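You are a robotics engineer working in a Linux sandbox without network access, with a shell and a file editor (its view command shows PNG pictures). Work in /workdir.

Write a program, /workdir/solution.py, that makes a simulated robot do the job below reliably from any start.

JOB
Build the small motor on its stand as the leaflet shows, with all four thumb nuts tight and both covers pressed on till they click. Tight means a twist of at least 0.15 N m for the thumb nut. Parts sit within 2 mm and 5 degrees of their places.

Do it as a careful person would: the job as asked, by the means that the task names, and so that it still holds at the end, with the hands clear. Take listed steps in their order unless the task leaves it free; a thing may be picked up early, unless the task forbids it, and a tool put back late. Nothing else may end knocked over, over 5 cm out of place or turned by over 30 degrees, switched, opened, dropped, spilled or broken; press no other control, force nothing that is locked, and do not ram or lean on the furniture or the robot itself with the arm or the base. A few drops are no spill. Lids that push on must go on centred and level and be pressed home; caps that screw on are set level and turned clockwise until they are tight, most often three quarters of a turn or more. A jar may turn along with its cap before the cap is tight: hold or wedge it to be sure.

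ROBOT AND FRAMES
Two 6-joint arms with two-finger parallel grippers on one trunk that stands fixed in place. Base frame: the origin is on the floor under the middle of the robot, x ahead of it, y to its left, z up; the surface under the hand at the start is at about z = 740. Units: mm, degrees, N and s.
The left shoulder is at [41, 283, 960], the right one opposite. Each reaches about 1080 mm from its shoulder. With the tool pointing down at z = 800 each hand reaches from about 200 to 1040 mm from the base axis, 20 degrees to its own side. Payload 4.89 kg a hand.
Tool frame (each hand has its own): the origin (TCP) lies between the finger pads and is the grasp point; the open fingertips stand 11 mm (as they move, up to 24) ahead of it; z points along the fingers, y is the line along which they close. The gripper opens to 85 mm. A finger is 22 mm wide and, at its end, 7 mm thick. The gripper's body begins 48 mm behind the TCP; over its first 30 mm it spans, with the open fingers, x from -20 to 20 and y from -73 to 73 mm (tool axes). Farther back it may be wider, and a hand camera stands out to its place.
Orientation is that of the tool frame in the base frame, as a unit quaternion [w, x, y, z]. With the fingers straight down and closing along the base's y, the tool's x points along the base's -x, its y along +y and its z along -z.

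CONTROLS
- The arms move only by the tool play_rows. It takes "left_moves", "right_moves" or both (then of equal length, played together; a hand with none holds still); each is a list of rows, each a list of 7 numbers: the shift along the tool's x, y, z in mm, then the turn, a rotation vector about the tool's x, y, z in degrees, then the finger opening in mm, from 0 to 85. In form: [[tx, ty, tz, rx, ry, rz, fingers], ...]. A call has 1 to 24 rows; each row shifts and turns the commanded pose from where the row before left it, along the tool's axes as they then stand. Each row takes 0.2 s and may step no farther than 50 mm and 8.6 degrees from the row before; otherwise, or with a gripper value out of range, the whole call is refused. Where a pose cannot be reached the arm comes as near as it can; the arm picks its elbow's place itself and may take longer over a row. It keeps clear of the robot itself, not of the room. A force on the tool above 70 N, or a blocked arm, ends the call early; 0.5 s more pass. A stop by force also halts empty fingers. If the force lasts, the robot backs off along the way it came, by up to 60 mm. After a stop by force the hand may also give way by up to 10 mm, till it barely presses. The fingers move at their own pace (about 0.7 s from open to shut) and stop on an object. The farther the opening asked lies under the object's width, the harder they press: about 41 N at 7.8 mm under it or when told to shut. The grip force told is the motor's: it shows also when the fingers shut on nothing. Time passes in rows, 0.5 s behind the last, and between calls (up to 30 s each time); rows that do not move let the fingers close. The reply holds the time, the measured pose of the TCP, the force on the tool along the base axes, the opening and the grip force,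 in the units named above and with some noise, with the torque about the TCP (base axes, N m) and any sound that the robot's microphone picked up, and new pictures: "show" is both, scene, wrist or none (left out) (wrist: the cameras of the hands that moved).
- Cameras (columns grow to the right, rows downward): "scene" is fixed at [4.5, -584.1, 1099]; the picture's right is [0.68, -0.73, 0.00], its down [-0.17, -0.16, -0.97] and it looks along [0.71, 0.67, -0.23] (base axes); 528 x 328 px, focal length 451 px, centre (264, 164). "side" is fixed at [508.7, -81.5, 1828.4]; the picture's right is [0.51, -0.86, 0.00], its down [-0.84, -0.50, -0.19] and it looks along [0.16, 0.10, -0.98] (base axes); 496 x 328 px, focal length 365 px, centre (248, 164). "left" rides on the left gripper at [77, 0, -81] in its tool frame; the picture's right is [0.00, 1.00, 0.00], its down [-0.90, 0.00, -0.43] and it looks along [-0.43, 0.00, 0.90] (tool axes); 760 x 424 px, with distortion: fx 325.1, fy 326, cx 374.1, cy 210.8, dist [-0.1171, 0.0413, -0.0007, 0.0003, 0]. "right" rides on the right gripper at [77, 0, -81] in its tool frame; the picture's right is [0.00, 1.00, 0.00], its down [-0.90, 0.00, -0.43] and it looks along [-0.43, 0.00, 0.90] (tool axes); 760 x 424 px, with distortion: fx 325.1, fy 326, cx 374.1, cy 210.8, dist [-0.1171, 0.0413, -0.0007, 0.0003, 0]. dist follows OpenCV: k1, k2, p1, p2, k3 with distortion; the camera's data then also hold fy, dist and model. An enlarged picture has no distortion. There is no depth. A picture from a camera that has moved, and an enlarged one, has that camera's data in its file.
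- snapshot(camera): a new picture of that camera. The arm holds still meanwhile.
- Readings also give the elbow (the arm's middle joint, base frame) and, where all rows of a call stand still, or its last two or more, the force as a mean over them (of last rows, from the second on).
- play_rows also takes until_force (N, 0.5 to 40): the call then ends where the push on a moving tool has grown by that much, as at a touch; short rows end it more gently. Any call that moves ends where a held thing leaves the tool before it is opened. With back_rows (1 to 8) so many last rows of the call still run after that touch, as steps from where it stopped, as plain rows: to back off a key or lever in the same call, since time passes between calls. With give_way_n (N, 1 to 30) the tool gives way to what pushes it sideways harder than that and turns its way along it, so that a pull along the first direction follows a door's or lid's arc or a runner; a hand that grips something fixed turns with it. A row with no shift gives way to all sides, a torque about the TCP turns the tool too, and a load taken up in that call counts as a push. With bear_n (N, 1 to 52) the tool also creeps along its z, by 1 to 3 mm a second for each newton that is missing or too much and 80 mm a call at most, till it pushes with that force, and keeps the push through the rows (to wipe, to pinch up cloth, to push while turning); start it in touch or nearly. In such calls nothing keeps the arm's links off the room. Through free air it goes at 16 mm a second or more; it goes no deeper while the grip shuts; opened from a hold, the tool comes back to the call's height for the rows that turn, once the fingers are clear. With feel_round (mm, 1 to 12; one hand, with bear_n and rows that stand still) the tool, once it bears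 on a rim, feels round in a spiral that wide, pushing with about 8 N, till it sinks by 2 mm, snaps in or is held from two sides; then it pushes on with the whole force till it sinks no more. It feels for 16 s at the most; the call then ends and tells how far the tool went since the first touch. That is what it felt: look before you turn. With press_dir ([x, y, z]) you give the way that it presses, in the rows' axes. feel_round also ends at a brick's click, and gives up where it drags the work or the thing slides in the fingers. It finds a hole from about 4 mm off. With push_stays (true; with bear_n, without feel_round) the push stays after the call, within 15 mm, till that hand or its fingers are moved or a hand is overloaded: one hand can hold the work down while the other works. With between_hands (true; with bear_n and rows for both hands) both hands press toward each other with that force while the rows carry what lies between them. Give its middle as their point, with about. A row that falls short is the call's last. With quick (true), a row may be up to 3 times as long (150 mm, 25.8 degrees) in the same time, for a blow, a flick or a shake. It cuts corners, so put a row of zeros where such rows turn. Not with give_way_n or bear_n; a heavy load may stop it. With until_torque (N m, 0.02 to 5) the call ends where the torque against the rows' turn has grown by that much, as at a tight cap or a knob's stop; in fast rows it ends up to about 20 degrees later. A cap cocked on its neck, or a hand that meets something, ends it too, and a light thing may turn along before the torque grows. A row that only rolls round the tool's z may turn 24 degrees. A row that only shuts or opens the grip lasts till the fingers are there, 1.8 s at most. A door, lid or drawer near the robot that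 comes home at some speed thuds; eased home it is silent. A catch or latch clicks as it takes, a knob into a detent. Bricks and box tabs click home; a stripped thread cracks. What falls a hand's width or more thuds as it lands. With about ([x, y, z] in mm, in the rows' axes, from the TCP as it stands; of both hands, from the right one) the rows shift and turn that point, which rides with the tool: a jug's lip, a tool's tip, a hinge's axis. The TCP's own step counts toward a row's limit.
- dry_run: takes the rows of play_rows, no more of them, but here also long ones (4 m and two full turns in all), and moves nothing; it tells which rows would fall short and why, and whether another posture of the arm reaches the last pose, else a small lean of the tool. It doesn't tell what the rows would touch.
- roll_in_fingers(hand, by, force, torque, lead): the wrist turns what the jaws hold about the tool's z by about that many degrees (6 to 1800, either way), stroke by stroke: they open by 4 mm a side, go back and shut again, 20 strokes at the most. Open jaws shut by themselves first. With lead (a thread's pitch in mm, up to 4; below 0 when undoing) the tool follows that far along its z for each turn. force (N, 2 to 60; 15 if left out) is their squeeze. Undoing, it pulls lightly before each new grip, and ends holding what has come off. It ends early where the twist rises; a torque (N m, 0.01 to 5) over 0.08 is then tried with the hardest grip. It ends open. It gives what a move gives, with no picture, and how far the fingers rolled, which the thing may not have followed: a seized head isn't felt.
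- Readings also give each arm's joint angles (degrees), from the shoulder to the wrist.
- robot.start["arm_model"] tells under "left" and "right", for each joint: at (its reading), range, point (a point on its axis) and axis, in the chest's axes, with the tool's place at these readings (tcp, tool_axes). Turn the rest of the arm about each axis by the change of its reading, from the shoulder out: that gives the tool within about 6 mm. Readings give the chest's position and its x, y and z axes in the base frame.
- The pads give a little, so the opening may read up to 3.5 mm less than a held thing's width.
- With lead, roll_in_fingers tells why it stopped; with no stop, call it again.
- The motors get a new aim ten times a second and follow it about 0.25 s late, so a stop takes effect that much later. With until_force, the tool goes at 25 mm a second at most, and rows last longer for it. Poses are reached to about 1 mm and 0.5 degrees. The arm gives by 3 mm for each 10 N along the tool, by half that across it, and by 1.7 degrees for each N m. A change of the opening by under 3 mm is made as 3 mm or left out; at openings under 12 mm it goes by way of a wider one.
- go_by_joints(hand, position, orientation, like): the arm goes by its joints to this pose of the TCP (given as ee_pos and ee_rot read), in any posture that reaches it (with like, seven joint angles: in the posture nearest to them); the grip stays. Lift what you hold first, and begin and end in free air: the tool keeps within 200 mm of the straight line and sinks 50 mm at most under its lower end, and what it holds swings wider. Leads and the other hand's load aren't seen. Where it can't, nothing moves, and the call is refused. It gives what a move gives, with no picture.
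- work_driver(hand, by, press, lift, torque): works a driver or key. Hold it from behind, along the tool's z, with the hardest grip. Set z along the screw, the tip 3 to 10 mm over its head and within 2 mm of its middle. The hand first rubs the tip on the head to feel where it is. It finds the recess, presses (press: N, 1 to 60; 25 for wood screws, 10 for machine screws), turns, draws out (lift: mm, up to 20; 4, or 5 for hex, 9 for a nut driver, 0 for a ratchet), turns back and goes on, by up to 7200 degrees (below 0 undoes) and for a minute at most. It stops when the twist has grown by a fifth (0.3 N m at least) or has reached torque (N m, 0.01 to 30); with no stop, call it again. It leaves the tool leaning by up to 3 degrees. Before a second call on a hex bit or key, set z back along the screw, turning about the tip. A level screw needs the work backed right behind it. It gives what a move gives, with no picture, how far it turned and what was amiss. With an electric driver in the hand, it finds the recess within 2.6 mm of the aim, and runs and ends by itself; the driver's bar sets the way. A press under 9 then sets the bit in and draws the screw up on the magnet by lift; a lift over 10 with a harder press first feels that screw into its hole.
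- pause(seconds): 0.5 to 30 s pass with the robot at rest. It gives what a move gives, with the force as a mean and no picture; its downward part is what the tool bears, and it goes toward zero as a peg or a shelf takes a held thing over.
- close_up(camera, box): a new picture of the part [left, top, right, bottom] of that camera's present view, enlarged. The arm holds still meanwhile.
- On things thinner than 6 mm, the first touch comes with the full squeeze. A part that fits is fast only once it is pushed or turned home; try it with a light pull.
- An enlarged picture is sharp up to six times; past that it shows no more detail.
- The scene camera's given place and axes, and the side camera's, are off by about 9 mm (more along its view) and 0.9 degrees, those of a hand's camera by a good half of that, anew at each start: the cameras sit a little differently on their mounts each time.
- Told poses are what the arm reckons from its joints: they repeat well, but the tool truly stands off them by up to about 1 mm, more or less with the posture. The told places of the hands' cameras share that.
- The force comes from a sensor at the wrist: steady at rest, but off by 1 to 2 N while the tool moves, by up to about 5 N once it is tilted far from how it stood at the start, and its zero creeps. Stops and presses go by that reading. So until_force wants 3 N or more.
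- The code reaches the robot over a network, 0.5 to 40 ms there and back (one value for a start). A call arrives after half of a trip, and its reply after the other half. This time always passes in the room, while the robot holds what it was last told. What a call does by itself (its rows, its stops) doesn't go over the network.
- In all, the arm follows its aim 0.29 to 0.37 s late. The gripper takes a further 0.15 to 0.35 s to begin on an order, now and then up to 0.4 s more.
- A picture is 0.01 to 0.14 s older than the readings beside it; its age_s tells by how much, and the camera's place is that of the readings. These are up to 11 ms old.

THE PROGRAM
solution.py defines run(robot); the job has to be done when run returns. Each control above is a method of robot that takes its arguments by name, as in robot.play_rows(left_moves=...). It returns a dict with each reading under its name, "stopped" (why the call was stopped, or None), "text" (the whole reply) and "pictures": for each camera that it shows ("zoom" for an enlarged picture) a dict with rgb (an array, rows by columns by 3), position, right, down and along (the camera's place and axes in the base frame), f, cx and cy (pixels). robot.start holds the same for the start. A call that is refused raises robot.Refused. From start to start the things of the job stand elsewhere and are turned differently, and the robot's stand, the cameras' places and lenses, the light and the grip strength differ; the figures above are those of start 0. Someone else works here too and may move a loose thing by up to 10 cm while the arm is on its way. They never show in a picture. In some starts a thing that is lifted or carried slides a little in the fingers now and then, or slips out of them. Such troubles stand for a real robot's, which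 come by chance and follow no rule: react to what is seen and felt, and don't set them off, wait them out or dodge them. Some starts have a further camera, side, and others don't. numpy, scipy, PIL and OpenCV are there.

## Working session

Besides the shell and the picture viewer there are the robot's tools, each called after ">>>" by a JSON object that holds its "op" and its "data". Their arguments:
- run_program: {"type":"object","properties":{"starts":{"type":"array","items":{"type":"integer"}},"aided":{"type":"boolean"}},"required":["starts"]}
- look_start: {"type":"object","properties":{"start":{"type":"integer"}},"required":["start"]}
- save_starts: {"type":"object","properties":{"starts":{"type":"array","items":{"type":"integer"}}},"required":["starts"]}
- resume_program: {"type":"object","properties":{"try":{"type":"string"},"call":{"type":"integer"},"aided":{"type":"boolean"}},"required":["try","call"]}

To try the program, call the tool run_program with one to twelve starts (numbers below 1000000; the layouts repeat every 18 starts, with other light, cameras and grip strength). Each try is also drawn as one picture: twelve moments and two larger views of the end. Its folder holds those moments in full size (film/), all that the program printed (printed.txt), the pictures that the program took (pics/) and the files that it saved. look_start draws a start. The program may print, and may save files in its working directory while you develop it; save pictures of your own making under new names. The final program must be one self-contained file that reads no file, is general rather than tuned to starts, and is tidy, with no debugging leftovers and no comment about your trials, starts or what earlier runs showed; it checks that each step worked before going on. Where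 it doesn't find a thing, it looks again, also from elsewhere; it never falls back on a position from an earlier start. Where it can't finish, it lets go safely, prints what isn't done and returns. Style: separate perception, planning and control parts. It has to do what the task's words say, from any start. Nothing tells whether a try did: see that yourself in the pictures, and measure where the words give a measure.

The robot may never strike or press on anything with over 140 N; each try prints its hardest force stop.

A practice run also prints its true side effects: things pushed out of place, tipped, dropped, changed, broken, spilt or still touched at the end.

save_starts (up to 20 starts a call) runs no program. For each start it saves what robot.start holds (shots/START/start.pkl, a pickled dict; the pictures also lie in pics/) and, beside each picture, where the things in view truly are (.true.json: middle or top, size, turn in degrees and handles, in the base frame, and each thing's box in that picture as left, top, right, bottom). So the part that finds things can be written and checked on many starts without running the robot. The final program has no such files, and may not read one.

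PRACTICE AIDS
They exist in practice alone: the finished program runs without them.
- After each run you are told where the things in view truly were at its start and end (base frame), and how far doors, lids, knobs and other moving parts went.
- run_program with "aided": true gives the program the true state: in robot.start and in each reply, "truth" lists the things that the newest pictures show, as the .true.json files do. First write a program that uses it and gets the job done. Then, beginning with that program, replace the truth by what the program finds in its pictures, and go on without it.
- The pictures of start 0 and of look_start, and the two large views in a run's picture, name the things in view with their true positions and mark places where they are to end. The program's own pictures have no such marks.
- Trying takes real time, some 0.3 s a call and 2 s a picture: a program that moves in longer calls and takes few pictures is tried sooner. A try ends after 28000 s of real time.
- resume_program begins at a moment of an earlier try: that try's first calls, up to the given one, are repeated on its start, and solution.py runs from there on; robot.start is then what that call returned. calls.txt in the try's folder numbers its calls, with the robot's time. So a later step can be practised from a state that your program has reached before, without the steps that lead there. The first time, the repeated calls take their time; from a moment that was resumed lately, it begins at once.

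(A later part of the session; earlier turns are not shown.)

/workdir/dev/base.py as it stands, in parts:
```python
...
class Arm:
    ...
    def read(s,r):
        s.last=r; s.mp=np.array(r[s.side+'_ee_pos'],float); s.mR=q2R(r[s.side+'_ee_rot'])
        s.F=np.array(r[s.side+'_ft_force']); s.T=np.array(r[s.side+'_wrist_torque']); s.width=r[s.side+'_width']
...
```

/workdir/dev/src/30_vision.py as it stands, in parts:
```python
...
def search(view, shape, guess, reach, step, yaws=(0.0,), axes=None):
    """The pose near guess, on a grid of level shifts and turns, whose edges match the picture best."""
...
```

```bash
cd /workdir; ls runs/; grep -n "done fit the thumb nut\|done tighten\|TROUBLE thumb" runs/026_start15/log.txt | head -20; awk '/done fit the thumb nut/{c++} c>=4' runs/026_start15/log.txt | cut -c1-220 | head -70
```

```text
002_start0
003_start0
004_start0
005_start0
006_start0
007_start10
007_start3
008_start0
009_start0
010_start0
011_start0
012_start0
013_start1
013_start2
014_start1
015_start1
016_start1
016_start10
016_start13
016_start3
016_start5
017_start10
018_start10
019_start10
020_start0
020_start12
020_start14
020_start15
020_start16
020_start2
020_start4
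020_start5
020_start6
020_start7
020_start8
020_start9
021_start0
021_start1
021_start10
021_start11
021_start13
021_start16
021_start17
021_start3
021_start5
021_start7
021_start8
021_start9
022_start0
022_start1
022_start10
022_start11
022_start2
022_start3
022_start4
022_start5
022_start6
022_start7
022_start8
022_start9
026_start12
026_start13
026_start14
026_start15
026_start16
026_start17
026_start2
026_start4
026_start5
026_start6
026_start8
026_start9
331:[512] CHECKPOINT done fit the thumb nut real 3298.61 cpu 170.57
359:[573] CHECKPOINT done fit the thumb nut real 3838.26 cpu 178.78
395:[643] CHECKPOINT done fit the thumb nut real 5104.71 cpu 188.39
423:[699] CHECKPOINT done fit the thumb nut real 5769.12 cpu 198.49
432:[721] CHECKPOINT done tighten the thumb nuts real 5988.76 cpu 200.98
439:[736] CHECKPOINT done tighten the thumb nuts real 6120.63 cpu 202.91
447:[750] CHECKPOINT done tighten the thumb nuts real 6338.83 cpu 205.32
454:[761] CHECKPOINT done tighten the thumb nuts real 6503.09 cpu 206.59
469:[796] CHECKPOINT done tighten the thumb nuts real 7761.46 cpu 209.62
498:[875] TROUBLE thumb nut it doesn't get tight at [815.99 -35.14 928.02] 
[699] CHECKPOINT done fit the thumb nut real 5769.12 cpu 198.49
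[699]  stroke left 9.00 45.93 -98.07
[702]  motor [ 0.17 -0.23  0.15  0.    0.   -0.31] 0.66 403
[711]    swing 140.00 yaw -94.14 None [-0.6 -0.4  1.2] [0.06 0.05 0.04] 21.70
[714]    swing 140.00 yaw -93.97 None [3.2 0.5 1.3] [0.14 0.09 0.09] 21.30
[717]    swing 140.00 yaw 38.63 stopped in row [ 0.  -1.3  1.3] [ 0.19  0.09 -0.02] 22.00
[718]    on [-0.5 -0.3  0. ] [0.03 0.05 0.15]
[720]  nut -0.19 0.84 [0.21 0.14 0.  ] 0.90 gap -0.45
[720]  gap -0.45
[721] CHECKPOINT done tighten the thumb nuts real 5988.76 cpu 200.98
[721]  stroke left 0.00 139.68 -184.32
[723]  motor [ 0.18  0.19 -0.45  0.    0.   -0.43] 0.76 558
[732]    swing 293.75 yaw -90.81 stopped in row [0.6 0.7 0.4] [-0.07  0.13 -0.02] 21.70
[733]    on [ 1.2 -0.7 -0.2] [0.09 0.18 0.17]
[735]  nut 0.30 0.78 [-0.01 -0.55  0.  ] 1.00 gap -0.44
[735]  gap -0.44
[736] CHECKPOINT done tighten the thumb nuts real 6120.63 cpu 202.91
[736]  stroke right 9.00 98.06 -45.94
[739]  motor [-0.37  0.27 -0.01  0.    0.   -0.34] 0.73 536
[743]    swing 140.00 yaw -42.08 None [-0.1 -0.4  0.7] [-0.08  0.1   0.04] 21.70
[746]    swing 140.00 yaw -34.20 stopped in row [0.  0.2 1.7] [-0.08  0.02 -0.1 ] 21.30
[747]    on [-0.5  0.9  0.8] [-0.1  -0.04  0.2 ]
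[749]  nut 0.51 0.91 [ 0.75 -0.48  0.  ] 0.86 gap -0.30
[749]  gap -0.30
[750] CHECKPOINT done tighten the thumb nuts real 6338.83 cpu 205.32
[750]  stroke right 0.00 184.30 -139.70
[753]  motor [ 0.21  0.3   0.36  0.    0.   -0.38] 0.69 545
[757]    swing 293.75 yaw -66.84 stopped in row [-0.5  1.1  0.3] [-0.14  0.01 -0.14] 21.30
[758]    on [0.3 0.7 1. ] [-0.07  0.03  0.16]
[760]  nut -0.18 0.84 [ 0.08 -0.17  0.  ] 0.79 gap -0.41
[760]  gap -0.41
[761] CHECKPOINT done tighten the thumb nuts real 6503.09 cpu 206.59
[761]  stroke left 9.00 45.93 -98.07
[764]  motor [ 0.11 -0.07 -0.1   0.    0.   -0.42] 0.70 410
[768]    swing 117.50 yaw -71.57 None [-2.6 -1.8  0.8] [0.09 0.11 0.02] 21.30
[771]    swing 117.50 yaw -71.73 None [-2.7 -0.7  0.6] [-0.14  0.12  0.07] 21.30
[774]    swing 117.50 yaw -71.65 None [-4.1 -3.   1.3] [-0.05  0.13  0.05] 21.30
[777]    swing 117.50 yaw -71.94 None [-2.9 -1.3  1. ] [-0.15  0.34  0.  ] 21.70
[780]    swing 117.50 yaw -72.09 None [-1.4 -4.4  0.6] [-0.08  0.26 -0.02] 21.70
[783]    swing 117.50 yaw -72.24 None [-5.1 -5.   0.8] [0.02 0.27 0.  ] 21.70
[786]    swing 117.50 yaw -72.36 None [-4.4 -4.7  1.6] [-0.16  0.21 -0.02] 21.70
[789]    swing 117.50 yaw -72.43 None [-3.8 -4.1  0.4] [-0.05  0.36 -0.04] 21.70
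[792]    swing 117.50 yaw 39.66 stopped in row [ 5.7 -2.8  1.6] [0.01 0.24 0.07] 21.70
[793]    on [ 6.6 -2.7  1.2] [-0.09  0.11  0.23]
[795]  nut -0.22 0.76 [0.07 0.31 0.  ] 0.97 gap -0.48
[795]  gap -0.48
[796] CHECKPOINT done tighten the thumb nuts real 7761.46 cpu 209.62
[796]  stroke left 0.00 139.68 -184.32
[798]  motor [-0.06  0.31 -0.48  0.    0.    0.09] 0.71 558
[803]    swing 117.50 yaw 22.15 None [0.8 0.1 0.8] [0.   0.18 0.1 ] 22.00
[806]    swing 117.50 yaw 22.49 None [0.6 0.7 0.4] [-0.1   0.22  0.13] 22.00
[809]    swing 117.50 yaw 22.26 None [ 1.1 -0.1  0.9] [0.02 0.22 0.1 ] 22.00
[812]    swing 117.50 yaw 22.15 None [1.2 0.2 0.9] [-0.04  0.22  0.11] 22.00
[815]    swing 117.50 yaw 22.15 None [1.8 0.5 0.4] [-0.06  0.32  0.14] 22.00
[818]    swing 117.50 yaw 21.90 None [1.2 0.4 1.1] [-0.03  0.27  0.14] 22.00
[821]    swing 117.50 yaw 21.90 None [ 1.3  0.6 -0.3] [-0.08  0.25  0.13] 22.00
[824]    swing 117.50 yaw 21.45 None [ 1.3  0.5 -0.4] [-0.06  0.26  0.14] 22.00
[827]    swing 117.50 yaw 21.56 None [ 1.6 -0.2 -0.1] [0.05 0.27 0.13] 22.00
[830]    swing 117.50 yaw 21.43 None [1.7 0.4 0.5] [-0.02  0.28  0.15] 22.00
[833]    swing 117.50 yaw 21.32 None [ 0.9 -0.5  0.7] [0.09 0.21 0.14] 22.00
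[836]    swing 117.50 yaw 21.32 None [ 1.4 -1.1  0.5] [0.1  0.44 0.13] 22.00
[839]    swing 117.50 yaw 21.09 None [1.1 0.  0.8] [0.   0.2  0.16] 22.00
[842]    swing 117.50 yaw 20.98 None [1.4 0.1 1.4] [0.01 0.28 0.15] 22.00
[845]    swing 117.50 yaw 20.87 None [1.2 0.5 0.3] [-0.04  0.23  0.16] 22.00
[848]    swing 117.50 yaw 20.73 None [1.7 1.  0.5] [-0.15  0.34  0.16] 22.00
[851]    swing 117.50 yaw 20.87 None [1.1 0.5 0.5] [-0.08  0.21  0.16] 22.00
[854]    swing 117.50 yaw 20.62 None [1.5 0.1 0.5] [-0.03  0.29  0.15] 22.00
[857]    swing 117.50 yaw 20.62 None [1.  0.2 1. ] [-0.03  0.24  0.16] 22.00
[860]    swing 117.50 yaw 20.51 None [ 1.9 -0.3  0.5] [0.04 0.34 0.16] 21.70
[863]    swing 117.50 yaw 20.28 None [1.1 0.9 0.7] [-0.09  0.24  0.16] 21.70
```

```bash
cd /workdir; sed -n 490,510p runs/026_start15/log.txt | cut -c1-220; grep -n "^\[80[0-6]\]" runs/026_start15/replies.txt | cut -c1-600 | head -20; head -c 600 runs/026_start15/replies.txt
```

```text
[857]    swing 117.50 yaw 20.62 None [1.  0.2 1. ] [-0.03  0.24  0.16] 22.00
[860]    swing 117.50 yaw 20.51 None [ 1.9 -0.3  0.5] [0.04 0.34 0.16] 21.70
[863]    swing 117.50 yaw 20.28 None [1.1 0.9 0.7] [-0.09  0.24  0.16] 21.70
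[866]    swing 117.50 yaw 20.15 None [1.8 0.  0.1] [0.   0.37 0.16] 21.70
[869]    swing 117.50 yaw 20.39 None [1.7 0.7 0.3] [-0.05  0.3   0.16] 21.70
[872]    swing 110.00 yaw 27.77 None [ 1.7 -0.6  1. ] [0.06 0.33 0.09] 21.30
[874]  nut 0.45 0.94 [-0.48  0.43  0.  ] 1.00 gap -0.43
[874]  gap -0.43
[875] TROUBLE thumb nut it doesn't get tight at [815.99 -35.14 928.02] 
[875] CHECKPOINT trouble real 10492.92 cpu 213.99
[875] Traceback (most recent call last):
  File "solution.py", line 2391, in persist
    return step(*details)
  File "solution.py", line 2358, in tighten
    raise Trouble("it doesn't get tight")
<run_path>.Trouble: it doesn't get tight

During handling of the above exception, another exception occurred:

Traceback (most recent call last):
  File "solution.py", line 2477, in run
9598:[800] play_rows real=3.2 left_moves=4x[-0.82  0.75 14.15  0.14 -0.29  0.34]30.4 until_force=8
9613:[801] play_rows real=2.0 left_moves=1x[ 0.28  0.15  0.35  0.04  0.11 -0.17]30.4
9628:[802] play_rows real=15.4 left_moves=1x[0. 0. 0. 0. 0. 0.]17.9
9645:[803] play_rows real=139.4 left_moves=24x[  0.    0.    0.    0.    0.  117.5]17.9 until_torque=0.25
9660:[804] play_rows real=15.7 left_moves=6x[   0.     0.     0.     0.     0.  -117.5]30.4
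9675:[805] play_rows real=12.4 left_moves=1x[0. 0. 0. 0. 0. 0.]17.9
9692:[806] play_rows real=95.7 left_moves=24x[  0.    0.    0.    0.    0.  117.5]17.9 until_torque=0.25
[1] play_rows real=11.9 left_moves=13x[-17.36 497.35 118.44   0.     0.     0.  ]85.0
    t: 7.0
    left_ee_pos: [558.8, 639.9, 999.1]
    left_ee_rot: [0.0, 0.0, 1.0, -0.001]
    left_ft_force: [-0.4, -0.3, -0.3]
    left_wrist_torque: [0.05, -0.05, 0.03]
    left_width: 85.1
    left_grasp_force: 0.1
    right_ee_pos: [672.3, -366.8, 1079.2]
    right_ee_rot: [0.0, 0.0, 1.0, -0.002]
    right_ft_force: [-0.5, -0.5, -0.2]
    right_wrist_torque: [0.06, -0.06, 0.02]
    right_width: 85.1
    right_grasp_force: 0.1
    left joints allow a turn about the tool's z of: [130.0, -210.0]
[2] play_ro
```

```bash
cd /workdir; for s in 5 9 12 16 17; do echo == $s; awk '/done fit the thumb nut/{c++} c>=4' runs/026_start$s/log.txt | grep -v "stroke\|motor\|CHECK\| nut " | cut -c1-130 | awk '/swing/{n++; if(n>3 && $0 !~ /stopped/) next} /gap/{n=0} {print}' | head -34; done
```

```text
== 5
[680]    swing 293.75 yaw -119.49 stopped in row [ 0.1 -0.7  0.2] [ 0.15  0.11 -0.06] 21.80
[681]    on [ 0.2 -0.9 -0.2] [0.12 0.06 0.14]
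[683]  gap -0.44
[699]    swing 293.75 yaw -77.66 stopped in row [ 1.1 -1.5  0.4] [ 0.19  0.11 -0.05] 21.40
[700]    on [ 0.4 -1.4  0.4] [0.19 0.02 0.15]
[702]  gap -0.31
[711]    swing 293.75 yaw -113.99 stopped in row [ 0.5 -1.6  1.4] [ 0.22  0.07 -0.07] 21.10
[712]    on [ 0.6 -1.9  0.7] [0.28 0.07 0.16]
[714]  gap -0.43
[730]    swing 293.75 yaw -93.97 stopped in row [ 0.  -1.3  0.8] [ 0.21  0.1  -0.08] 21.10
[731]    on [ 0.3 -0.9  1.2] [0.14 0.14 0.15]
[733]  gap -0.34
[746]    swing 117.50 yaw 33.97 None [ 0.7 -1.6  0.6] [0.22 0.06 0.14] 21.80
[749]    swing 117.50 yaw 33.83 None [ 0.7 -1.6  0.4] [0.2  0.05 0.15] 21.80
[752]    swing 117.50 yaw 33.72 None [ 0.9 -2.2  0.5] [0.33 0.13 0.17] 21.80
[794]    swing 117.50 yaw 87.89 stopped in row [ 1.  -1.6  0.1] [0.21 0.13 0.01] 21.40
[795]    on [ 0.3 -2.1  0.3] [0.28 0.08 0.2 ]
[796]    on [ 0.4 -1.7  0.4] [0.22 0.15 0.14]
[797]    on [ 0.7 -1.6  0.2] [0.21 0.1  0.16]
[798]    on [ 0.3 -1.5  0.7] [0.22 0.12 0.15]
[799]    on [ 0.8 -1.5  0.2] [0.2  0.14 0.1 ]
[800]    on [ 0.5 -2.   0.2] [0.25 0.1  0.09]
[802]  gap -0.42
[806] looked [834.58 135.31] missing () clues ()
[808]  on bench <[835.01 135.78 877.38] r[ -0.     0.   179.97]> 0.87 208
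[810]  on bench <[834.69 135.43 877.38] r[ -0.     0.   179.97]> 0.86 194
[812]  shut 21.40 [ 1.5 -0.6  0.6] [-0.55  0.13 -0.21]
[813]  gripped [ 0.15  0.02 -0.33  0.   -0.09  0.  ] 0.72 195
[863]   -> (<[774.89 306.07 750.68] r[-81.09  60.74  80.98]> 90.00 False)
[866]  on bench <[777.87 303.62 750.06] r[-81.    60.81  80.89]> 0.68 163
[888]   -> (<[774.71 305.96 750.68] r[-80.64  61.07  80.47]> 90.00 False)
[891]  on bench <[778.14 304.1  750.06] r[-81.01  60.77  80.84]> 0.71 163
[913]   -> (<[774.7  305.86 750.68] r[-80.76  60.96  80.56]> 90.00 False)
[946] looked [929.75 380.81] missing (thumb nut) clues ()
== 9
[670]    swing 293.75 yaw -120.77 stopped in row [-1.9  0.8  0.7] [-0.1  -0.26 -0.1 ] 21.30
[671]    on [-1.4  0.1  0.3] [ 0.   -0.24  0.14]
[673]  gap -0.46
[689]    swing 293.75 yaw -104.22 stopped in row [-1.9  0.4  0.2] [-0.05 -0.25 -0.11] 21.30
[690]    on [-1.3 -0.3  0.1] [ 0.03 -0.21  0.12]
[692]  gap -0.32
[708]    swing 293.75 yaw -116.81 stopped in row [-1.9  0.1  0.5] [-0.01 -0.24 -0.1 ] 21.30
[709]    on [-1.3  0.   0.5] [ 0.   -0.23  0.08]
[711]  gap -0.38
[727]    swing 293.75 yaw -99.82 stopped in row [-1.2 -0.3  0.1] [-0.04 -0.24 -0.09] 21.30
[728]    on [-1.9  0.3  0.2] [-0.03 -0.3   0.13]
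[730]  gap -0.32
[744]    swing 117.50 yaw 33.83 None [-1.8 -0.3  0.2] [ 0.04 -0.3   0.01] 21.60
[747]    swing 117.50 yaw 33.72 None [-1.5  0.2  0.4] [-0.1  -0.3   0.02] 21.60
[750]    swing 117.50 yaw 33.72 None [-1.8  0.2  0.6] [ 0.   -0.24  0.01] 21.60
[759]    swing 117.50 yaw 110.62 stopped in row [-1.6  0.3  0.3] [-0.05 -0.23 -0.03] 21.60
[760]    on [-1.7  0.3  0.6] [-0.03 -0.25  0.16]
[761]    on [-1.8  0.3  0.9] [-0.03 -0.25  0.13]
[762]    on [-1.7 -0.1  0.4] [ 0.01 -0.27  0.14]
[763]    on [-1.3  0.2  0.3] [-0.03 -0.23  0.09]
[764]    on [-1.6  0.   0.3] [ 0.   -0.25  0.08]
[765]    on [-0.8  0.4  0. ] [-0.05 -0.16  0.03]
[767]  gap None
[771] looked [836.27 134.64] missing () clues ()
[773]  on bench <[835.75 134.41 877.2 ] r[ -0.     0.   179.96]> 0.79 208
[775]  on bench <[835.18 133.81 877.2 ] r[ -0.     0.   179.95]> 0.82 197
[777]  shut 21.60 [ 1.  -1.   1.9] [-0.37  0.19 -0.25]
[778]  gripped [ 0.35 -0.1  -0.18  0.    0.    0.  ] 0.81 189
[804] looked [701.25  99.47] missing (thumb nut) clues ()
[806] looked [781.25 299.47] missing (thumb nut) clues ()
[820]   -> (<[766.72  65.16 772.99] r[ 2.35 -7.13 -0.05]> 7.51 False)
[834]   -> (<[766.32  65.67 772.61] r[ 4.73 -0.68  0.05]> 4.78 False)
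[843]   -> seated
[858]    swing 320.00 yaw 142.44 stopped in row [-0.9  1.   0.6] [ 0.   -0.31 -0.09] 21.60
== 12
[902]    swing 293.75 yaw -116.50 stopped in row [-0.8 -0.2  0.6] [ 0.03 -0.09 -0.02] 21.50
[903]    on [ 0.5 -0.3  1.5] [0.06 0.07 0.15]
[905]  gap -0.44
[917]    swing 293.75 yaw -80.34 stopped in row [-0.1 -1.3  0.8] [ 0.14  0.05 -0.03] 21.20
[918]    on [ 0.1 -1.   2.3] [0.15 0.06 0.17]
[920]  gap -0.35
[934]    swing 293.75 yaw -101.77 stopped in row [-1.   0.5  1.9] [-0.07 -0.1  -0.05] 22.00
[935]    on [-0.2  0.1  1.3] [ 0.01 -0.01  0.05]
[936]    on [-1.2 -0.7  0.9] [ 0.12 -0.13  0.05]
[937]    on [ 0.2 -0.3  1.4] [0.07 0.05 0.01]
[938]    on [-0.9 -0.7  0.9] [ 0.09 -0.1   0.06]
[939]    on [-0.9 -0.2  1.5] [ 0.02 -0.11  0.09]
[940]    on [ 0.6 -0.1  0.9] [0.03 0.05 0.1 ]
[942]  gap -0.44
[946] looked [885.1  165.02] missing () clues ()
[948]  on bench <[885.07 165.17 877.9 ] r[   0.     -0.   -179.93]> 0.79 212
[950]  on bench <[885.   165.32 877.9 ] r[   0.     -0.   -179.94]> 0.82 202
[952]  shut 22.00 [-1.1  1.1  1. ] [-0.4   0.2  -0.46]
[953]  gripped [-0.19 -0.08  0.05  0.   -0.36  0.  ] 0.76 199
[971]   -> seated
[980]    swing 293.75 yaw 147.23 stopped in row [-1.1 -0.3  1.2] [ 0.06 -0.16 -0.11] 21.20
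[981]    on [-0.1  0.   1. ] [0.01 0.02 0.14]
[983]  gap -0.38
[996]    swing 293.75 yaw -110.62 stopped in row [-0.6  0.1  2. ] [ 0.   -0.05 -0.15] 21.20
[997]    on [-0.3  0.3  2.4] [-0.04  0.    0.1 ]
[999]  gap -0.42
[1010]    swing 117.50 yaw 40.96 None [-0.5  0.1  0.4] [-0.01 -0.11 -0.03] 21.50
[1013]    swing 117.50 yaw 40.86 None [-0.8  0.   1.8] [ 0.02 -0.08  0.01] 21.50
[1016]    swing 117.50 yaw 40.86 None [-0.4 -0.4  0.8] [ 0.08 -0.04 -0.01] 21.50
[1081]  gap -0.45
[1082] Traceback (most recent call last):
  File "solution.py", line 2391, in persist
    return step(*details)
  File "solution.py", line 2358, in tighten
== 16
[717]    swing 293.75 yaw -141.46 stopped in row [-1.   0.5 -0.4] [-0.02 -0.1  -0.13] 21.30
[718]    on [-0.2 -0.5 -0.8] [ 0.08 -0.07  0.1 ]
[720]  gap -0.45
[729]    swing 293.75 yaw -91.46 stopped in row [-1.6  0.2  0.3] [-0.02 -0.07 -0.11] 21.30
[730]    on [-1.7  0.4  2.7] [-0.05 -0.06  0.06]
[731]    on [-1.2 -0.2  3.1] [ 0.01 -0.18  0.13]
[733]  gap -0.34
[748]    swing 140.00 yaw -95.49 None [-0.9 -3.7  0.3] [-0.12 -0.04  0.03] 21.30
[751]    swing 140.00 yaw -95.38 None [-0.2  1.5  0.3] [-0.16 -0.09  0.1 ] 21.30
[754]    swing 140.00 yaw 6.63 stopped in row [-0.5 -2.  -0.9] [ 0.08 -0.09 -0.04] 21.30
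[755]    on [-1.1 -0.9 -0.9] [ 0.02 -0.19  0.16]
[757]  gap -0.33
[770]    swing 293.75 yaw -93.49 stopped in row [-1.2  0.6 -0.2] [ 0.   -0.07 -0.07] 21.30
[771]    on [-0.9 -0.9  0.4] [ 0.14 -0.04  0.14]
[773]  gap -0.42
[785]    swing 117.50 yaw 31.10 None [ 1.6 -4.  -1.2] [ 0.1  -0.21  0.17] 21.60
[788]    swing 117.50 yaw 30.96 None [ 2.3 -2.1 -0.4] [-0.13 -0.11  0.17] 21.60
[791]    swing 117.50 yaw 30.85 None [ 3.1 -2.5 -0.5] [ 0.02 -0.23  0.17] 21.60
[856]  gap -0.49
[857] Traceback (most recent call last):
  File "solution.py", line 2391, in persist
    return step(*details)
  File "solution.py", line 2358, in tighten
    raise Trouble("it doesn't get tight")
<run_path>.Trouble: it doesn't get tight

During handling of the above exception, another exception occurred:

Traceback (most recent call last):
  File "solution.py", line 2477, in run
    try: main(b)
         ~~~~^^^
  File "solution.py", line 2512, in main
    try: b.persist(tries,step,*details)
== 17
[802]    swing 293.75 yaw -127.02 stopped in row [-0.5  1.3 -0.1] [-0.1   0.   -0.12] 21.20
[803]    on [ 0.   0.6 -0.4] [-0.09 -0.01  0.1 ]
[804]    on [0.1 0.4 0.1] [-0.06  0.    0.1 ]
[805]    on [ 0.   0.3 -0.9] [-0.06 -0.04  0.13]
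[807]  gap -0.42
[823]    swing 293.75 yaw -82.46 stopped in row [-0.3  0.6 -0.7] [-0.11 -0.09 -0.1 ] 21.20
[824]    on [-0.1  0.5  0.3] [-0.07 -0.01  0.12]
[826]  gap -0.33
[842]    swing 293.75 yaw -104.29 stopped in row [-0.4  0.2  0. ] [-0.1   0.   -0.03] 21.60
[843]    on [-0.1  1.2 -0.4] [-0.17 -0.04  0.14]
[845]  gap -0.41
[861]    swing 293.75 yaw -94.46 stopped in row [-0.4  1.3 -0.8] [-0.11 -0.06  0.  ] 21.60
[862]    on [0.4 0.7 0. ] [-0.08 -0.05  0.14]
[864]  gap -0.40
[880]    swing 117.50 yaw 41.11 None [-0.3  0.4 -0.5] [-0.11 -0.1   0.17] 21.60
[883]    swing 117.50 yaw 40.71 None [ 0.   0.1 -0.1] [-0.07 -0.04  0.15] 21.60
[886]    swing 117.50 yaw 40.86 None [ 0.2  0.2 -0.3] [-0.03 -0.03  0.15] 21.60
[951]  gap -0.43
[952] Traceback (most recent call last):
  File "solution.py", line 2391, in persist
    return step(*details)
  File "solution.py", line 2358, in tighten
    raise Trouble("it doesn't get tight")
<run_path>.Trouble: it doesn't get tight

During handling of the above exception, another exception occurred:

Traceback (most recent call last):
  File "solution.py", line 2477, in run
    try: main(b)
         ~~~~^^^
  File "solution.py", line 2512, in main
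    try: b.persist(tries,step,*details)
         ~~~~~~~~~^^^^^^^^^^^^^^^^^^^^^
```

```bash
cd /workdir; cat > dev/rep.py <<'EOF'
import sys,re
run,a,b=sys.argv[1],int(sys.argv[2]),int(sys.argv[3])
txt=open(f'runs/{run}/replies.txt').read()
for blk in re.split(r'\n(?=\[\d+\] )',txt):
    m=re.match(r'\[(\d+)\] (.*)',blk)
    if not m or not a<=int(m[1])<=b: continue
    head=m[2]; side='left' if 'left' in head else 'right'
    g=lambda k:(re.search(rf'{side}_{k}: (.*)',blk) or [0,''])[1]
    t=(re.search(r' t: (.*)',blk) or [0,''])[1]
    extra=[l.strip() for l in blk.split('\n')[1:] if not re.match(r'\s*(t:|left_|right_|left joints|right joints|chest)',l) and l.strip()]
    head=re.sub(r'\s+',' ',head).replace('play_rows ','').replace('_moves','')
    print(m[1],t,head[:90],'|',g('ee_pos'),'F',g('ft_force'),'T',g('wrist_torque'),'w',g('width'),'g',g('grasp_force'),(' '.join(extra))[:int(sys.argv[4]) if len(sys.argv)>4 else 110])
EOF
python dev/rep.py 026_start15 730 733; python dev/rep.py 026_start15 800 807;  python dev/rep.py 026_start9 742 747; python dev/rep.py 026_start9 757 761;python dev/rep.py 026_start12 932 937 | cut -c1-260; grep -n "swing\| on \|gap" runs/019_start10/log.txt | tail -32 | cut -c1-150
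```

```text
730 1321.6 real=1.3 left=1x[-0.35 -0.27 -0.42 -0.01 0.05 0.09]30.4 | [814.6, -34.6, 893.9] F [-0.1, -0.2, 0.5] T [0.04, 0.02, 0.03] w 31.2 g 0.1 
731 1323.5 real=9.8 left=1x[0. 0. 0. 0. 0. 0.]17.9 | [814.8, -34.7, 893.7] F [-0.3, 0.0, 0.3] T [0.04, 0.01, 0.02] w 21.7 g 18.7 
732 1328.9 real=63.8 left=24x[ 0. 0. 0. 0. 0. 293.75]17.9 until_torque=0.12 | [814.6, -34.7, 893.0] F [0.6, 0.7, 0.4] T [-0.07, 0.13, -0.02] w 21.7 g 17.7 stopped in row 20 (left hand): the torque grew by the amount asked; the commanded pose is now the measured one
733 1329.7 real=15.2 left=1x[0. 0. 0. 0. 0. 3.]17.9 | [814.6, -34.7, 893.0] F [1.2, -0.7, -0.2] T [0.09, 0.18, 0.17] w 21.7 g 17.7 
800 1531.2 real=3.2 left=4x[-0.82 0.75 14.15 0.14 -0.29 0.34]30.4 until_force=8 | [814.4, -34.3, 893.5] F [1.0, 0.1, 0.7] T [-0.01, 0.21, 0.03] w 30.8 g 0.0 
801 1532.0 real=2.0 left=1x[ 0.28 0.15 0.35 0.04 0.11 -0.17]30.4 | [814.4, -34.4, 893.2] F [0.8, 0.6, 0.4] T [-0.08, 0.17, 0.02] w 30.8 g 0.1 
802 1533.5 real=15.4 left=1x[0. 0. 0. 0. 0. 0.]17.9 | [815.1, -34.8, 893.0] F [0.9, 1.0, 1.0] T [-0.12, 0.19, 0.04] w 22.0 g 18.5 
803 1540.6 real=139.4 left=24x[ 0. 0. 0. 0. 0. 117.5]17.9 until_torque=0.25 | [814.7, -34.6, 892.7] F [0.8, 0.1, 0.8] T [0.0, 0.18, 0.1] w 22.0 g 16.4 
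804 1542.9 real=15.7 left=6x[ 0. 0. 0. 0. 0. -117.5]30.4 | [814.6, -34.6, 892.6] F [-0.1, 0.2, 0.8] T [-0.05, 0.05, 0.02] w 31.2 g 0.1 
805 1544.2 real=12.4 left=1x[0. 0. 0. 0. 0. 0.]17.9 | [814.7, -34.6, 892.7] F [0.1, 0.3, 1.0] T [0.07, 0.07, 0.04] w 21.7 g 18.3 
806 1551.7 real=95.7 left=24x[ 0. 0. 0. 0. 0. 117.5]17.9 until_torque=0.25 | [814.6, -34.8, 892.5] F [0.6, 0.7, 0.4] T [-0.1, 0.22, 0.13] w 22.0 g 16.5 
807 1553.9 real=9.5 left=6x[ 0. 0. 0. 0. 0. -117.5]30.4 | [814.5, -34.8, 892.5] F [0.5, 0.3, 0.2] T [-0.05, 0.13, 0.03] w 31.2 g 0.0 
742 1258.2 real=1.2 left=1x[ 0.15 0.14 0.01 -0.06 -0.2 -0.07]30.4 | [834.5, 134.3, 893.3] F [-1.9, 0.1, 0.3] T [-0.02, -0.28, 0.01] w 30.8 g 0.1 
743 1259.4 real=11.8 left=1x[0. 0. 0. 0. 0. 0.]17.9 | [834.7, 134.5, 893.3] F [-1.8, 0.7, -0.1] T [-0.04, -0.26, 0.0] w 21.6 g 16.7 
744 1266.4 real=88.0 left=24x[ 0. 0. 0. 0. 0. 117.5]17.9 until_torque=0.25 | [834.5, 134.3, 893.0] F [-1.8, -0.3, 0.2] T [0.04, -0.3, 0.01] w 21.6 g 21.4 
745 1268.6 real=11.5 left=6x[ 0. 0. 0. 0. 0. -117.5]30.4 | [834.5, 134.2, 893.1] F [-1.6, -0.2, 0.0] T [0.01, -0.23, 0.0] w 30.8 g 0.1 
746 1269.9 real=6.8 left=1x[0. 0. 0. 0. 0. 0.]17.9 | [834.6, 134.5, 893.2] F [-1.6, 0.3, 0.2] T [-0.02, -0.27, -0.03] w 21.6 g 16.7 
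747 1276.9 real=66.1 left=24x[ 0. 0. 0. 0. 0. 117.5]17.9 until_torque=0.25 | [834.9, 134.4, 892.9] F [-1.5, 0.2, 0.4] T [-0.1, -0.3, 0.02] w 21.6 g 16.5 
757 1310.7 real=14.8 left=6x[ 0. 0. 0. 0. 0. -117.5]30.4 | [834.5, 134.2, 892.6] F [-1.5, 0.6, 0.1] T [-0.08, -0.2, -0.02] w 30.8 g 0.1 
758 1312.2 real=14.5 left=1x[0. 0. 0. 0. 0. 0.]17.9 | [834.6, 134.4, 892.7] F [-1.1, 1.0, 0.3] T [-0.11, -0.14, -0.04] w 21.6 g 17.1 
759 1315.1 real=42.0 left=24x[ 0. 0. 0. 0. 0. 117.5]17.9 until_torque=0.25 | [834.7, 134.4, 892.6] F [-1.6, 0.3, 0.3] T [-0.05, -0.23, -0.03] w 21.6 g 21.3 stopped in row 10 (left hand): the torque grew by the amount asked; the commanded pose is now the measured one
760 1315.9 real=11.9 left=1x[0. 0. 0. 0. 0. 3.]17.9 | [834.6, 134.5, 892.6] F [-1.7, 0.3, 0.6] T [-0.03, -0.25, 0.16] w 21.6 g 21.2 
761 1316.7 real=12.9 left=1x[0. 0. 0. 0. 0. 3.]17.9 | [834.6, 134.5, 892.6] F [-1.8, 0.3, 0.9] T [-0.03, -0.25, 0.13] w 21.9 g 21.9 
932 1800.8 real=1.3 left=1x[-0.07 -0.37 -0.27 -0.11 0.05 -0.02]30.4 | [885.7, 164.1, 894.4] F [0.1, -0.3, 1.8] T [0.04, 0.05, 0.02] w 30.7 g 0.0 
933 1802.1 real=10.9 left=1x[0. 0. 0. 0. 0. 0.]17.9 | [885.8, 164.3, 894.7] F [0.3, -0.1, 4.6] T [0.03, 0.04, -0.01] w 21.5 g 18.3 
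934 1807.1 real=58.7 left=24x[ 0. 0. 0. 0. 0. 293.75]17.9 until_torque=0.12 | [885.5, 164.4, 894.0] F [-1.0, 0.5, 1.9] T [-0.07, -0.1, -0.05] w 22.0 g 19.1 stopped in row 23 (left hand): the torque grew by the amount asked; the commanded pose is now the measur
935 1808.0 real=10.3 left=1x[0. 0. 0. 0. 0. 3.]17.9 | [885.5, 164.4, 894.0] F [-0.2, 0.1, 1.3] T [0.01, -0.01, 0.05] w 22.0 g 18.9 
936 1808.8 real=9.6 left=1x[0. 0. 0. 0. 0. 3.]17.9 | [885.5, 164.4, 894.0] F [-1.2, -0.7, 0.9] T [0.12, -0.13, 0.05] w 21.5 g 19.1 
937 1809.7 real=9.9 left=1x[0. 0. 0. 0. 0. 3.]17.9 | [885.5, 164.4, 894.0] F [0.2, -0.3, 1.4] T [0.07, 0.05, 0.01] w 21.5 g 18.5 
121:[277]    swing 200.00 went 91.79 stopped in row [-0.1  0.3  1. ] [-0.01 -0.03 -0.09] 21.60
122:[278]    on [0.7 0.2 0.3] [-0.05 -0.01  0.17]
123:[280]  nut -0.48 0.83 [ 0.04 -0.06  0.  ] 0.83 gap -0.46
126:[295]    swing 111.11 went 15.10 stopped in row [0.1 0.7 0. ] [-0.09  0.   -0.12] 21.10
127:[296]    on [0.2 0.4 0. ] [-0.04  0.01  0.23]
128:[298]  nut -0.69 0.88 [ 0.07 -0.13  0.  ] 0.97 gap -0.49
131:[306]    swing 111.11 went 54.70 stopped in row [0.3 0.6 0.4] [-0.08 -0.01 -0.06] 21.60
132:[307]    on [-0.2  0.2  0.3] [0.01 0.01 0.22]
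133:[309]  nut -0.15 0.78 [-0.13  0.21  0.  ] 0.86 gap -0.41
136:[321]    swing 111.11 went 47.39 stopped in row [ 0.3  0.2 -0.1] [-0.01  0.02 -0.07] 21.60
137:[322]    on [0.3 0.7 0. ] [-0.09  0.02  0.27]
138:[324]  nut -0.10 0.84 [-0.1  0.2  0. ] 0.79 gap -0.38
141:[339]    swing 111.11 went 110.65 None [-0.2  0.4  0.2] [-0.04 -0.04  0.16] 22.00
142:[342]    swing 111.11 went 15.04 stopped in row [-0.1  0.9  0.3] [-0.1  -0.02 -0.04] 21.60
143:[343]    on [ 0.5  0.2 -0.1] [-0.05  0.07  0.22]
144:[345]  nut -0.07 0.94 [-0.16  0.2   0.  ] 0.97 gap -0.41
147:[354]    swing 111.11 went 17.29 stopped in row [-0.1  0.5  0.1] [-0.05 -0.02 -0.07] 21.60
148:[355]    on [0.1 0.5 0.2] [-0.04  0.02  0.21]
149:[357]  nut -0.61 0.83 [ 0.04 -0.1   0.  ] 1.00 gap -0.46
152:[364]    swing 111.11 went 29.56 stopped in row [-0.5  0.5  0. ] [-0.08 -0.09 -0.08] 21.60
153:[365]    on [0.  0.4 0.2] [-0.03 -0.01  0.19]
154:[367]  nut 0.04 0.86 [-0.16  0.32  0.  ] 0.97 gap -0.44
157:[382]    swing 111.11 went 20.59 stopped in row [0.  0.7 0.5] [-0.1   0.02 -0.06] 21.60
158:[383]    on [ 0.   0.1 -0.1] [-0.03  0.03  0.2 ]
159:[385]  nut 0.15 0.93 [-0.24  0.36  0.  ] 1.00 gap -0.44
162:[393]    swing 111.11 went 16.10 stopped in row [-0.1  0.2 -0.2] [-0.03 -0.04 -0.05] 21.60
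163:[394]    on [ 0.1  1.  -0.5] [-0.16  0.03  0.21]
164:[396]  nut -0.42 0.92 [-0.   -0.01  0.  ] 0.97 gap -0.42
167:[400]  on bench <[ 726.87 -128.35  740.42] r[0. 0. 0.]> 0.87 262
168:[403]  on bench <[ 727.04 -128.21  740.42] r[0. 0. 0.]> 0.90 263
184:[428]  on bench <[ 695.41 -400.65  740.42] r[0. 0. 0.]> 0.85 311
185:[431]  on bench <[ 695.3  -400.64  740.42] r[0. 0. 0.]> 0.84 315
```

```bash
cd /workdir
cat dev/x10.py; awk -F'[][]' '$2>=325 && $2<=385' runs/026_start4/log.txt | cut -c1-250
```

```text
# the whole job; the test itself lets go of chosen parts part-way through their carry; a third round checks the nuts
DROPS={2:[STATOR,NUT,WHEEL],4:[SHIELD,NUT,LID],5:[NUT,NUT],6:[LID,ROTOR,NUT],8:[BEARING],9:[CAPACITOR,NUT],
 12:[ROTOR],13:[SHIELD,NUT],14:[COVER],15:[ROTOR],16:[SLEEVE],17:[BEARING,NUT]}
_put_in=Builder.put_in
def put_in(s,seat,yaw):
    arm=s.arm; grip=arm.load.grip
    if seat.kind in s.drops and s.rng.random()<(1 if s.bench.wanted(seat.kind)==1 else 0.5):
        s.drops.remove(seat.kind)
        a=grip.aloft(arm.tool@grip.held); c=grip.aloft(seat.pose(arm.stand,yaw)); k=s.rng.integers(0,11)
        arm.move(a,*([way(arm.side,a,c,10)[k-1]] if k else []),step=30,rest=0)
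        note('DROP',seat.kind,k,arm.tool.p); arm.set_opening(min(arm.width+25,85),rest=2)
        raise Trouble('dropped by the test')
    return _put_in(s,seat,yaw)
Builder.put_in=put_in
_ck=checkpoint
class _Late(Exception): pass
def checkpoint(b,name):
    _ck(b,name)
    if time.time()-_T0>LIMIT*60: raise _Late()
def main(b):
    if b.bench.stand is None:
        s=which(b); b.drops=list(DROPS.get(s,[])); b.rng=np.random.default_rng(s+SEED); b.get_ready(); checkpoint(b,'ready')
        b.to_do[-2:-2]=[('check',1,b.tighten,(nut,0.17,3.0)) for nut in NUT_SEATS]
    out=[]
    while b.to_do:
        name,tries,step,details=b.to_do[0]
        try: b.persist(tries,step,*details)
        except Stuck as e:
            note('STUCK',name,e); out.append((name,str(e)))
            if details[0].kind in (BEARING,STATOR,ROTOR,SHIELD,NUT) or b.arm.load: break
            if details[0] not in b.bench.fitted: b.bench.fitted.append(details[0])
        b.to_do.pop(0); checkpoint(b,'done '+name)
    print(out); b.withdraw()
SEED=100; LIMIT=140
[327]  on bench <[ 910.96 -147.11  741.29] r[ 0.    0.   21.96]> 0.68 583
[330]  on bench <[ 911.35 -146.82  741.29] r[ 0.    0.   21.98]> 0.64 460
[332]  shut 40.40 [-0.6 -0.5  3.4] [0.22 0.33 1.24]
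[333]  gripped [ 0.19 -0.09 -0.31  0.    0.    0.08] 0.72 363
[334] DROP rear end shield 7 [868.4  -44.12 935.76]
[335] TROUBLE rear end shield dropped by the test at [868.4  -44.02 935.86] 
[335] CHECKPOINT trouble real 1827.20 cpu 172.25
[337] looked [868.4  -44.02] missing (rear end shield) clues ((rear end shield [ 761. -173.  761.]))
[344]  inspected rear end shield [ 760.9  -172.94  761.04] 3 views (<[ 738.21 -178.76  770.47] r[  -4.86    3.98 -127.43]> 174.93 0.26 516 True)
[346] looked [ 818.72 -140.7 ] missing (rear end shield) clues ((rear end shield [ 718. -170.  761.]) (rear end shield [ 743. -298.  762.]))
[353]  inspected rear end shield [ 717.71 -169.75  761.49] 3 views (<[ 720.94 -179.11  749.4 ] r[ 0.03 -0.07 55.97]> 0.07 0.52 1572 True)
[353]   -> (<[ 720.07 -180.38  748.11] r[ 0.03 -0.07 55.97]> 0.07 False)
[353] CHECKPOINT move rear end shield real 2061.47 cpu 230.66
[353] plan rear end shield LAYS right lean -10 width 41.00 depth 12 tilt 0.07 0.07 <[ 719.17 -179.79  784.06] r[  2.97   9.7  -33.94]> <[688.15 200.21 776.  ] r[  5.24   9.07 -59.84]> 7.02
[355]  on bench <[ 720.79 -179.57  749.4 ] r[ 0.03 -0.07 55.89]> 0.44 515
[358]  on bench <[ 720.71 -179.37  749.4 ] r[ 0.03 -0.07 55.95]> 0.43 409
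[360]  shut 0.00 [0.1 0.5 3.1] [0.52 0.06 1.46]
[361] TROUBLE rear end shield the fingers missed it at [ 720.43 -179.33  785.81] 
[361] CHECKPOINT trouble real 2142.50 cpu 236.20
[364] looked [ 720.43 -179.33] missing (rear end shield) clues ((rear end shield [ 719. -172.  761.]))
[371]  inspected rear end shield [ 718.77 -172.28  760.96] 3 views (<[ 723.38 -181.3   749.32] r[-0.12  0.07 59.02]> 0.13 0.47 1542 True)
[371]   -> (<[ 722.51 -182.57  748.03] r[-0.12  0.07 59.02]> 0.13 False)
[371] CHECKPOINT move rear end shield real 2208.35 cpu 252.69
[371] plan rear end shield LAYS right lean 0 width 41.00 depth 10 tilt 0.13 0.13 <[ 726.11 -176.53  784.54] r[-0.    0.   59.02]> <[695.71 199.29 776.59] r[-0.  0. -0.]> 4.31
[373]  on bench <[ 723.62 -181.28  749.32] r[-0.12  0.07 59.01]> 0.46 489
[376]  on bench <[ 722.94 -181.57  749.32] r[-0.12  0.07 59.07]> 0.28 400
[378]  shut 0.00 [-0.4  0.2  0.5] [-0.21 -0.52 -0.5 ]
[379] TROUBLE rear end shield the fingers missed it at [ 726.32 -175.94  785.53] 
[379] CHECKPOINT trouble real 2282.43 cpu 256.80
[383] looked [ 726.32 -175.94] missing (rear end shield) clues ((rear end shield [ 719. -172.  762.]))
```

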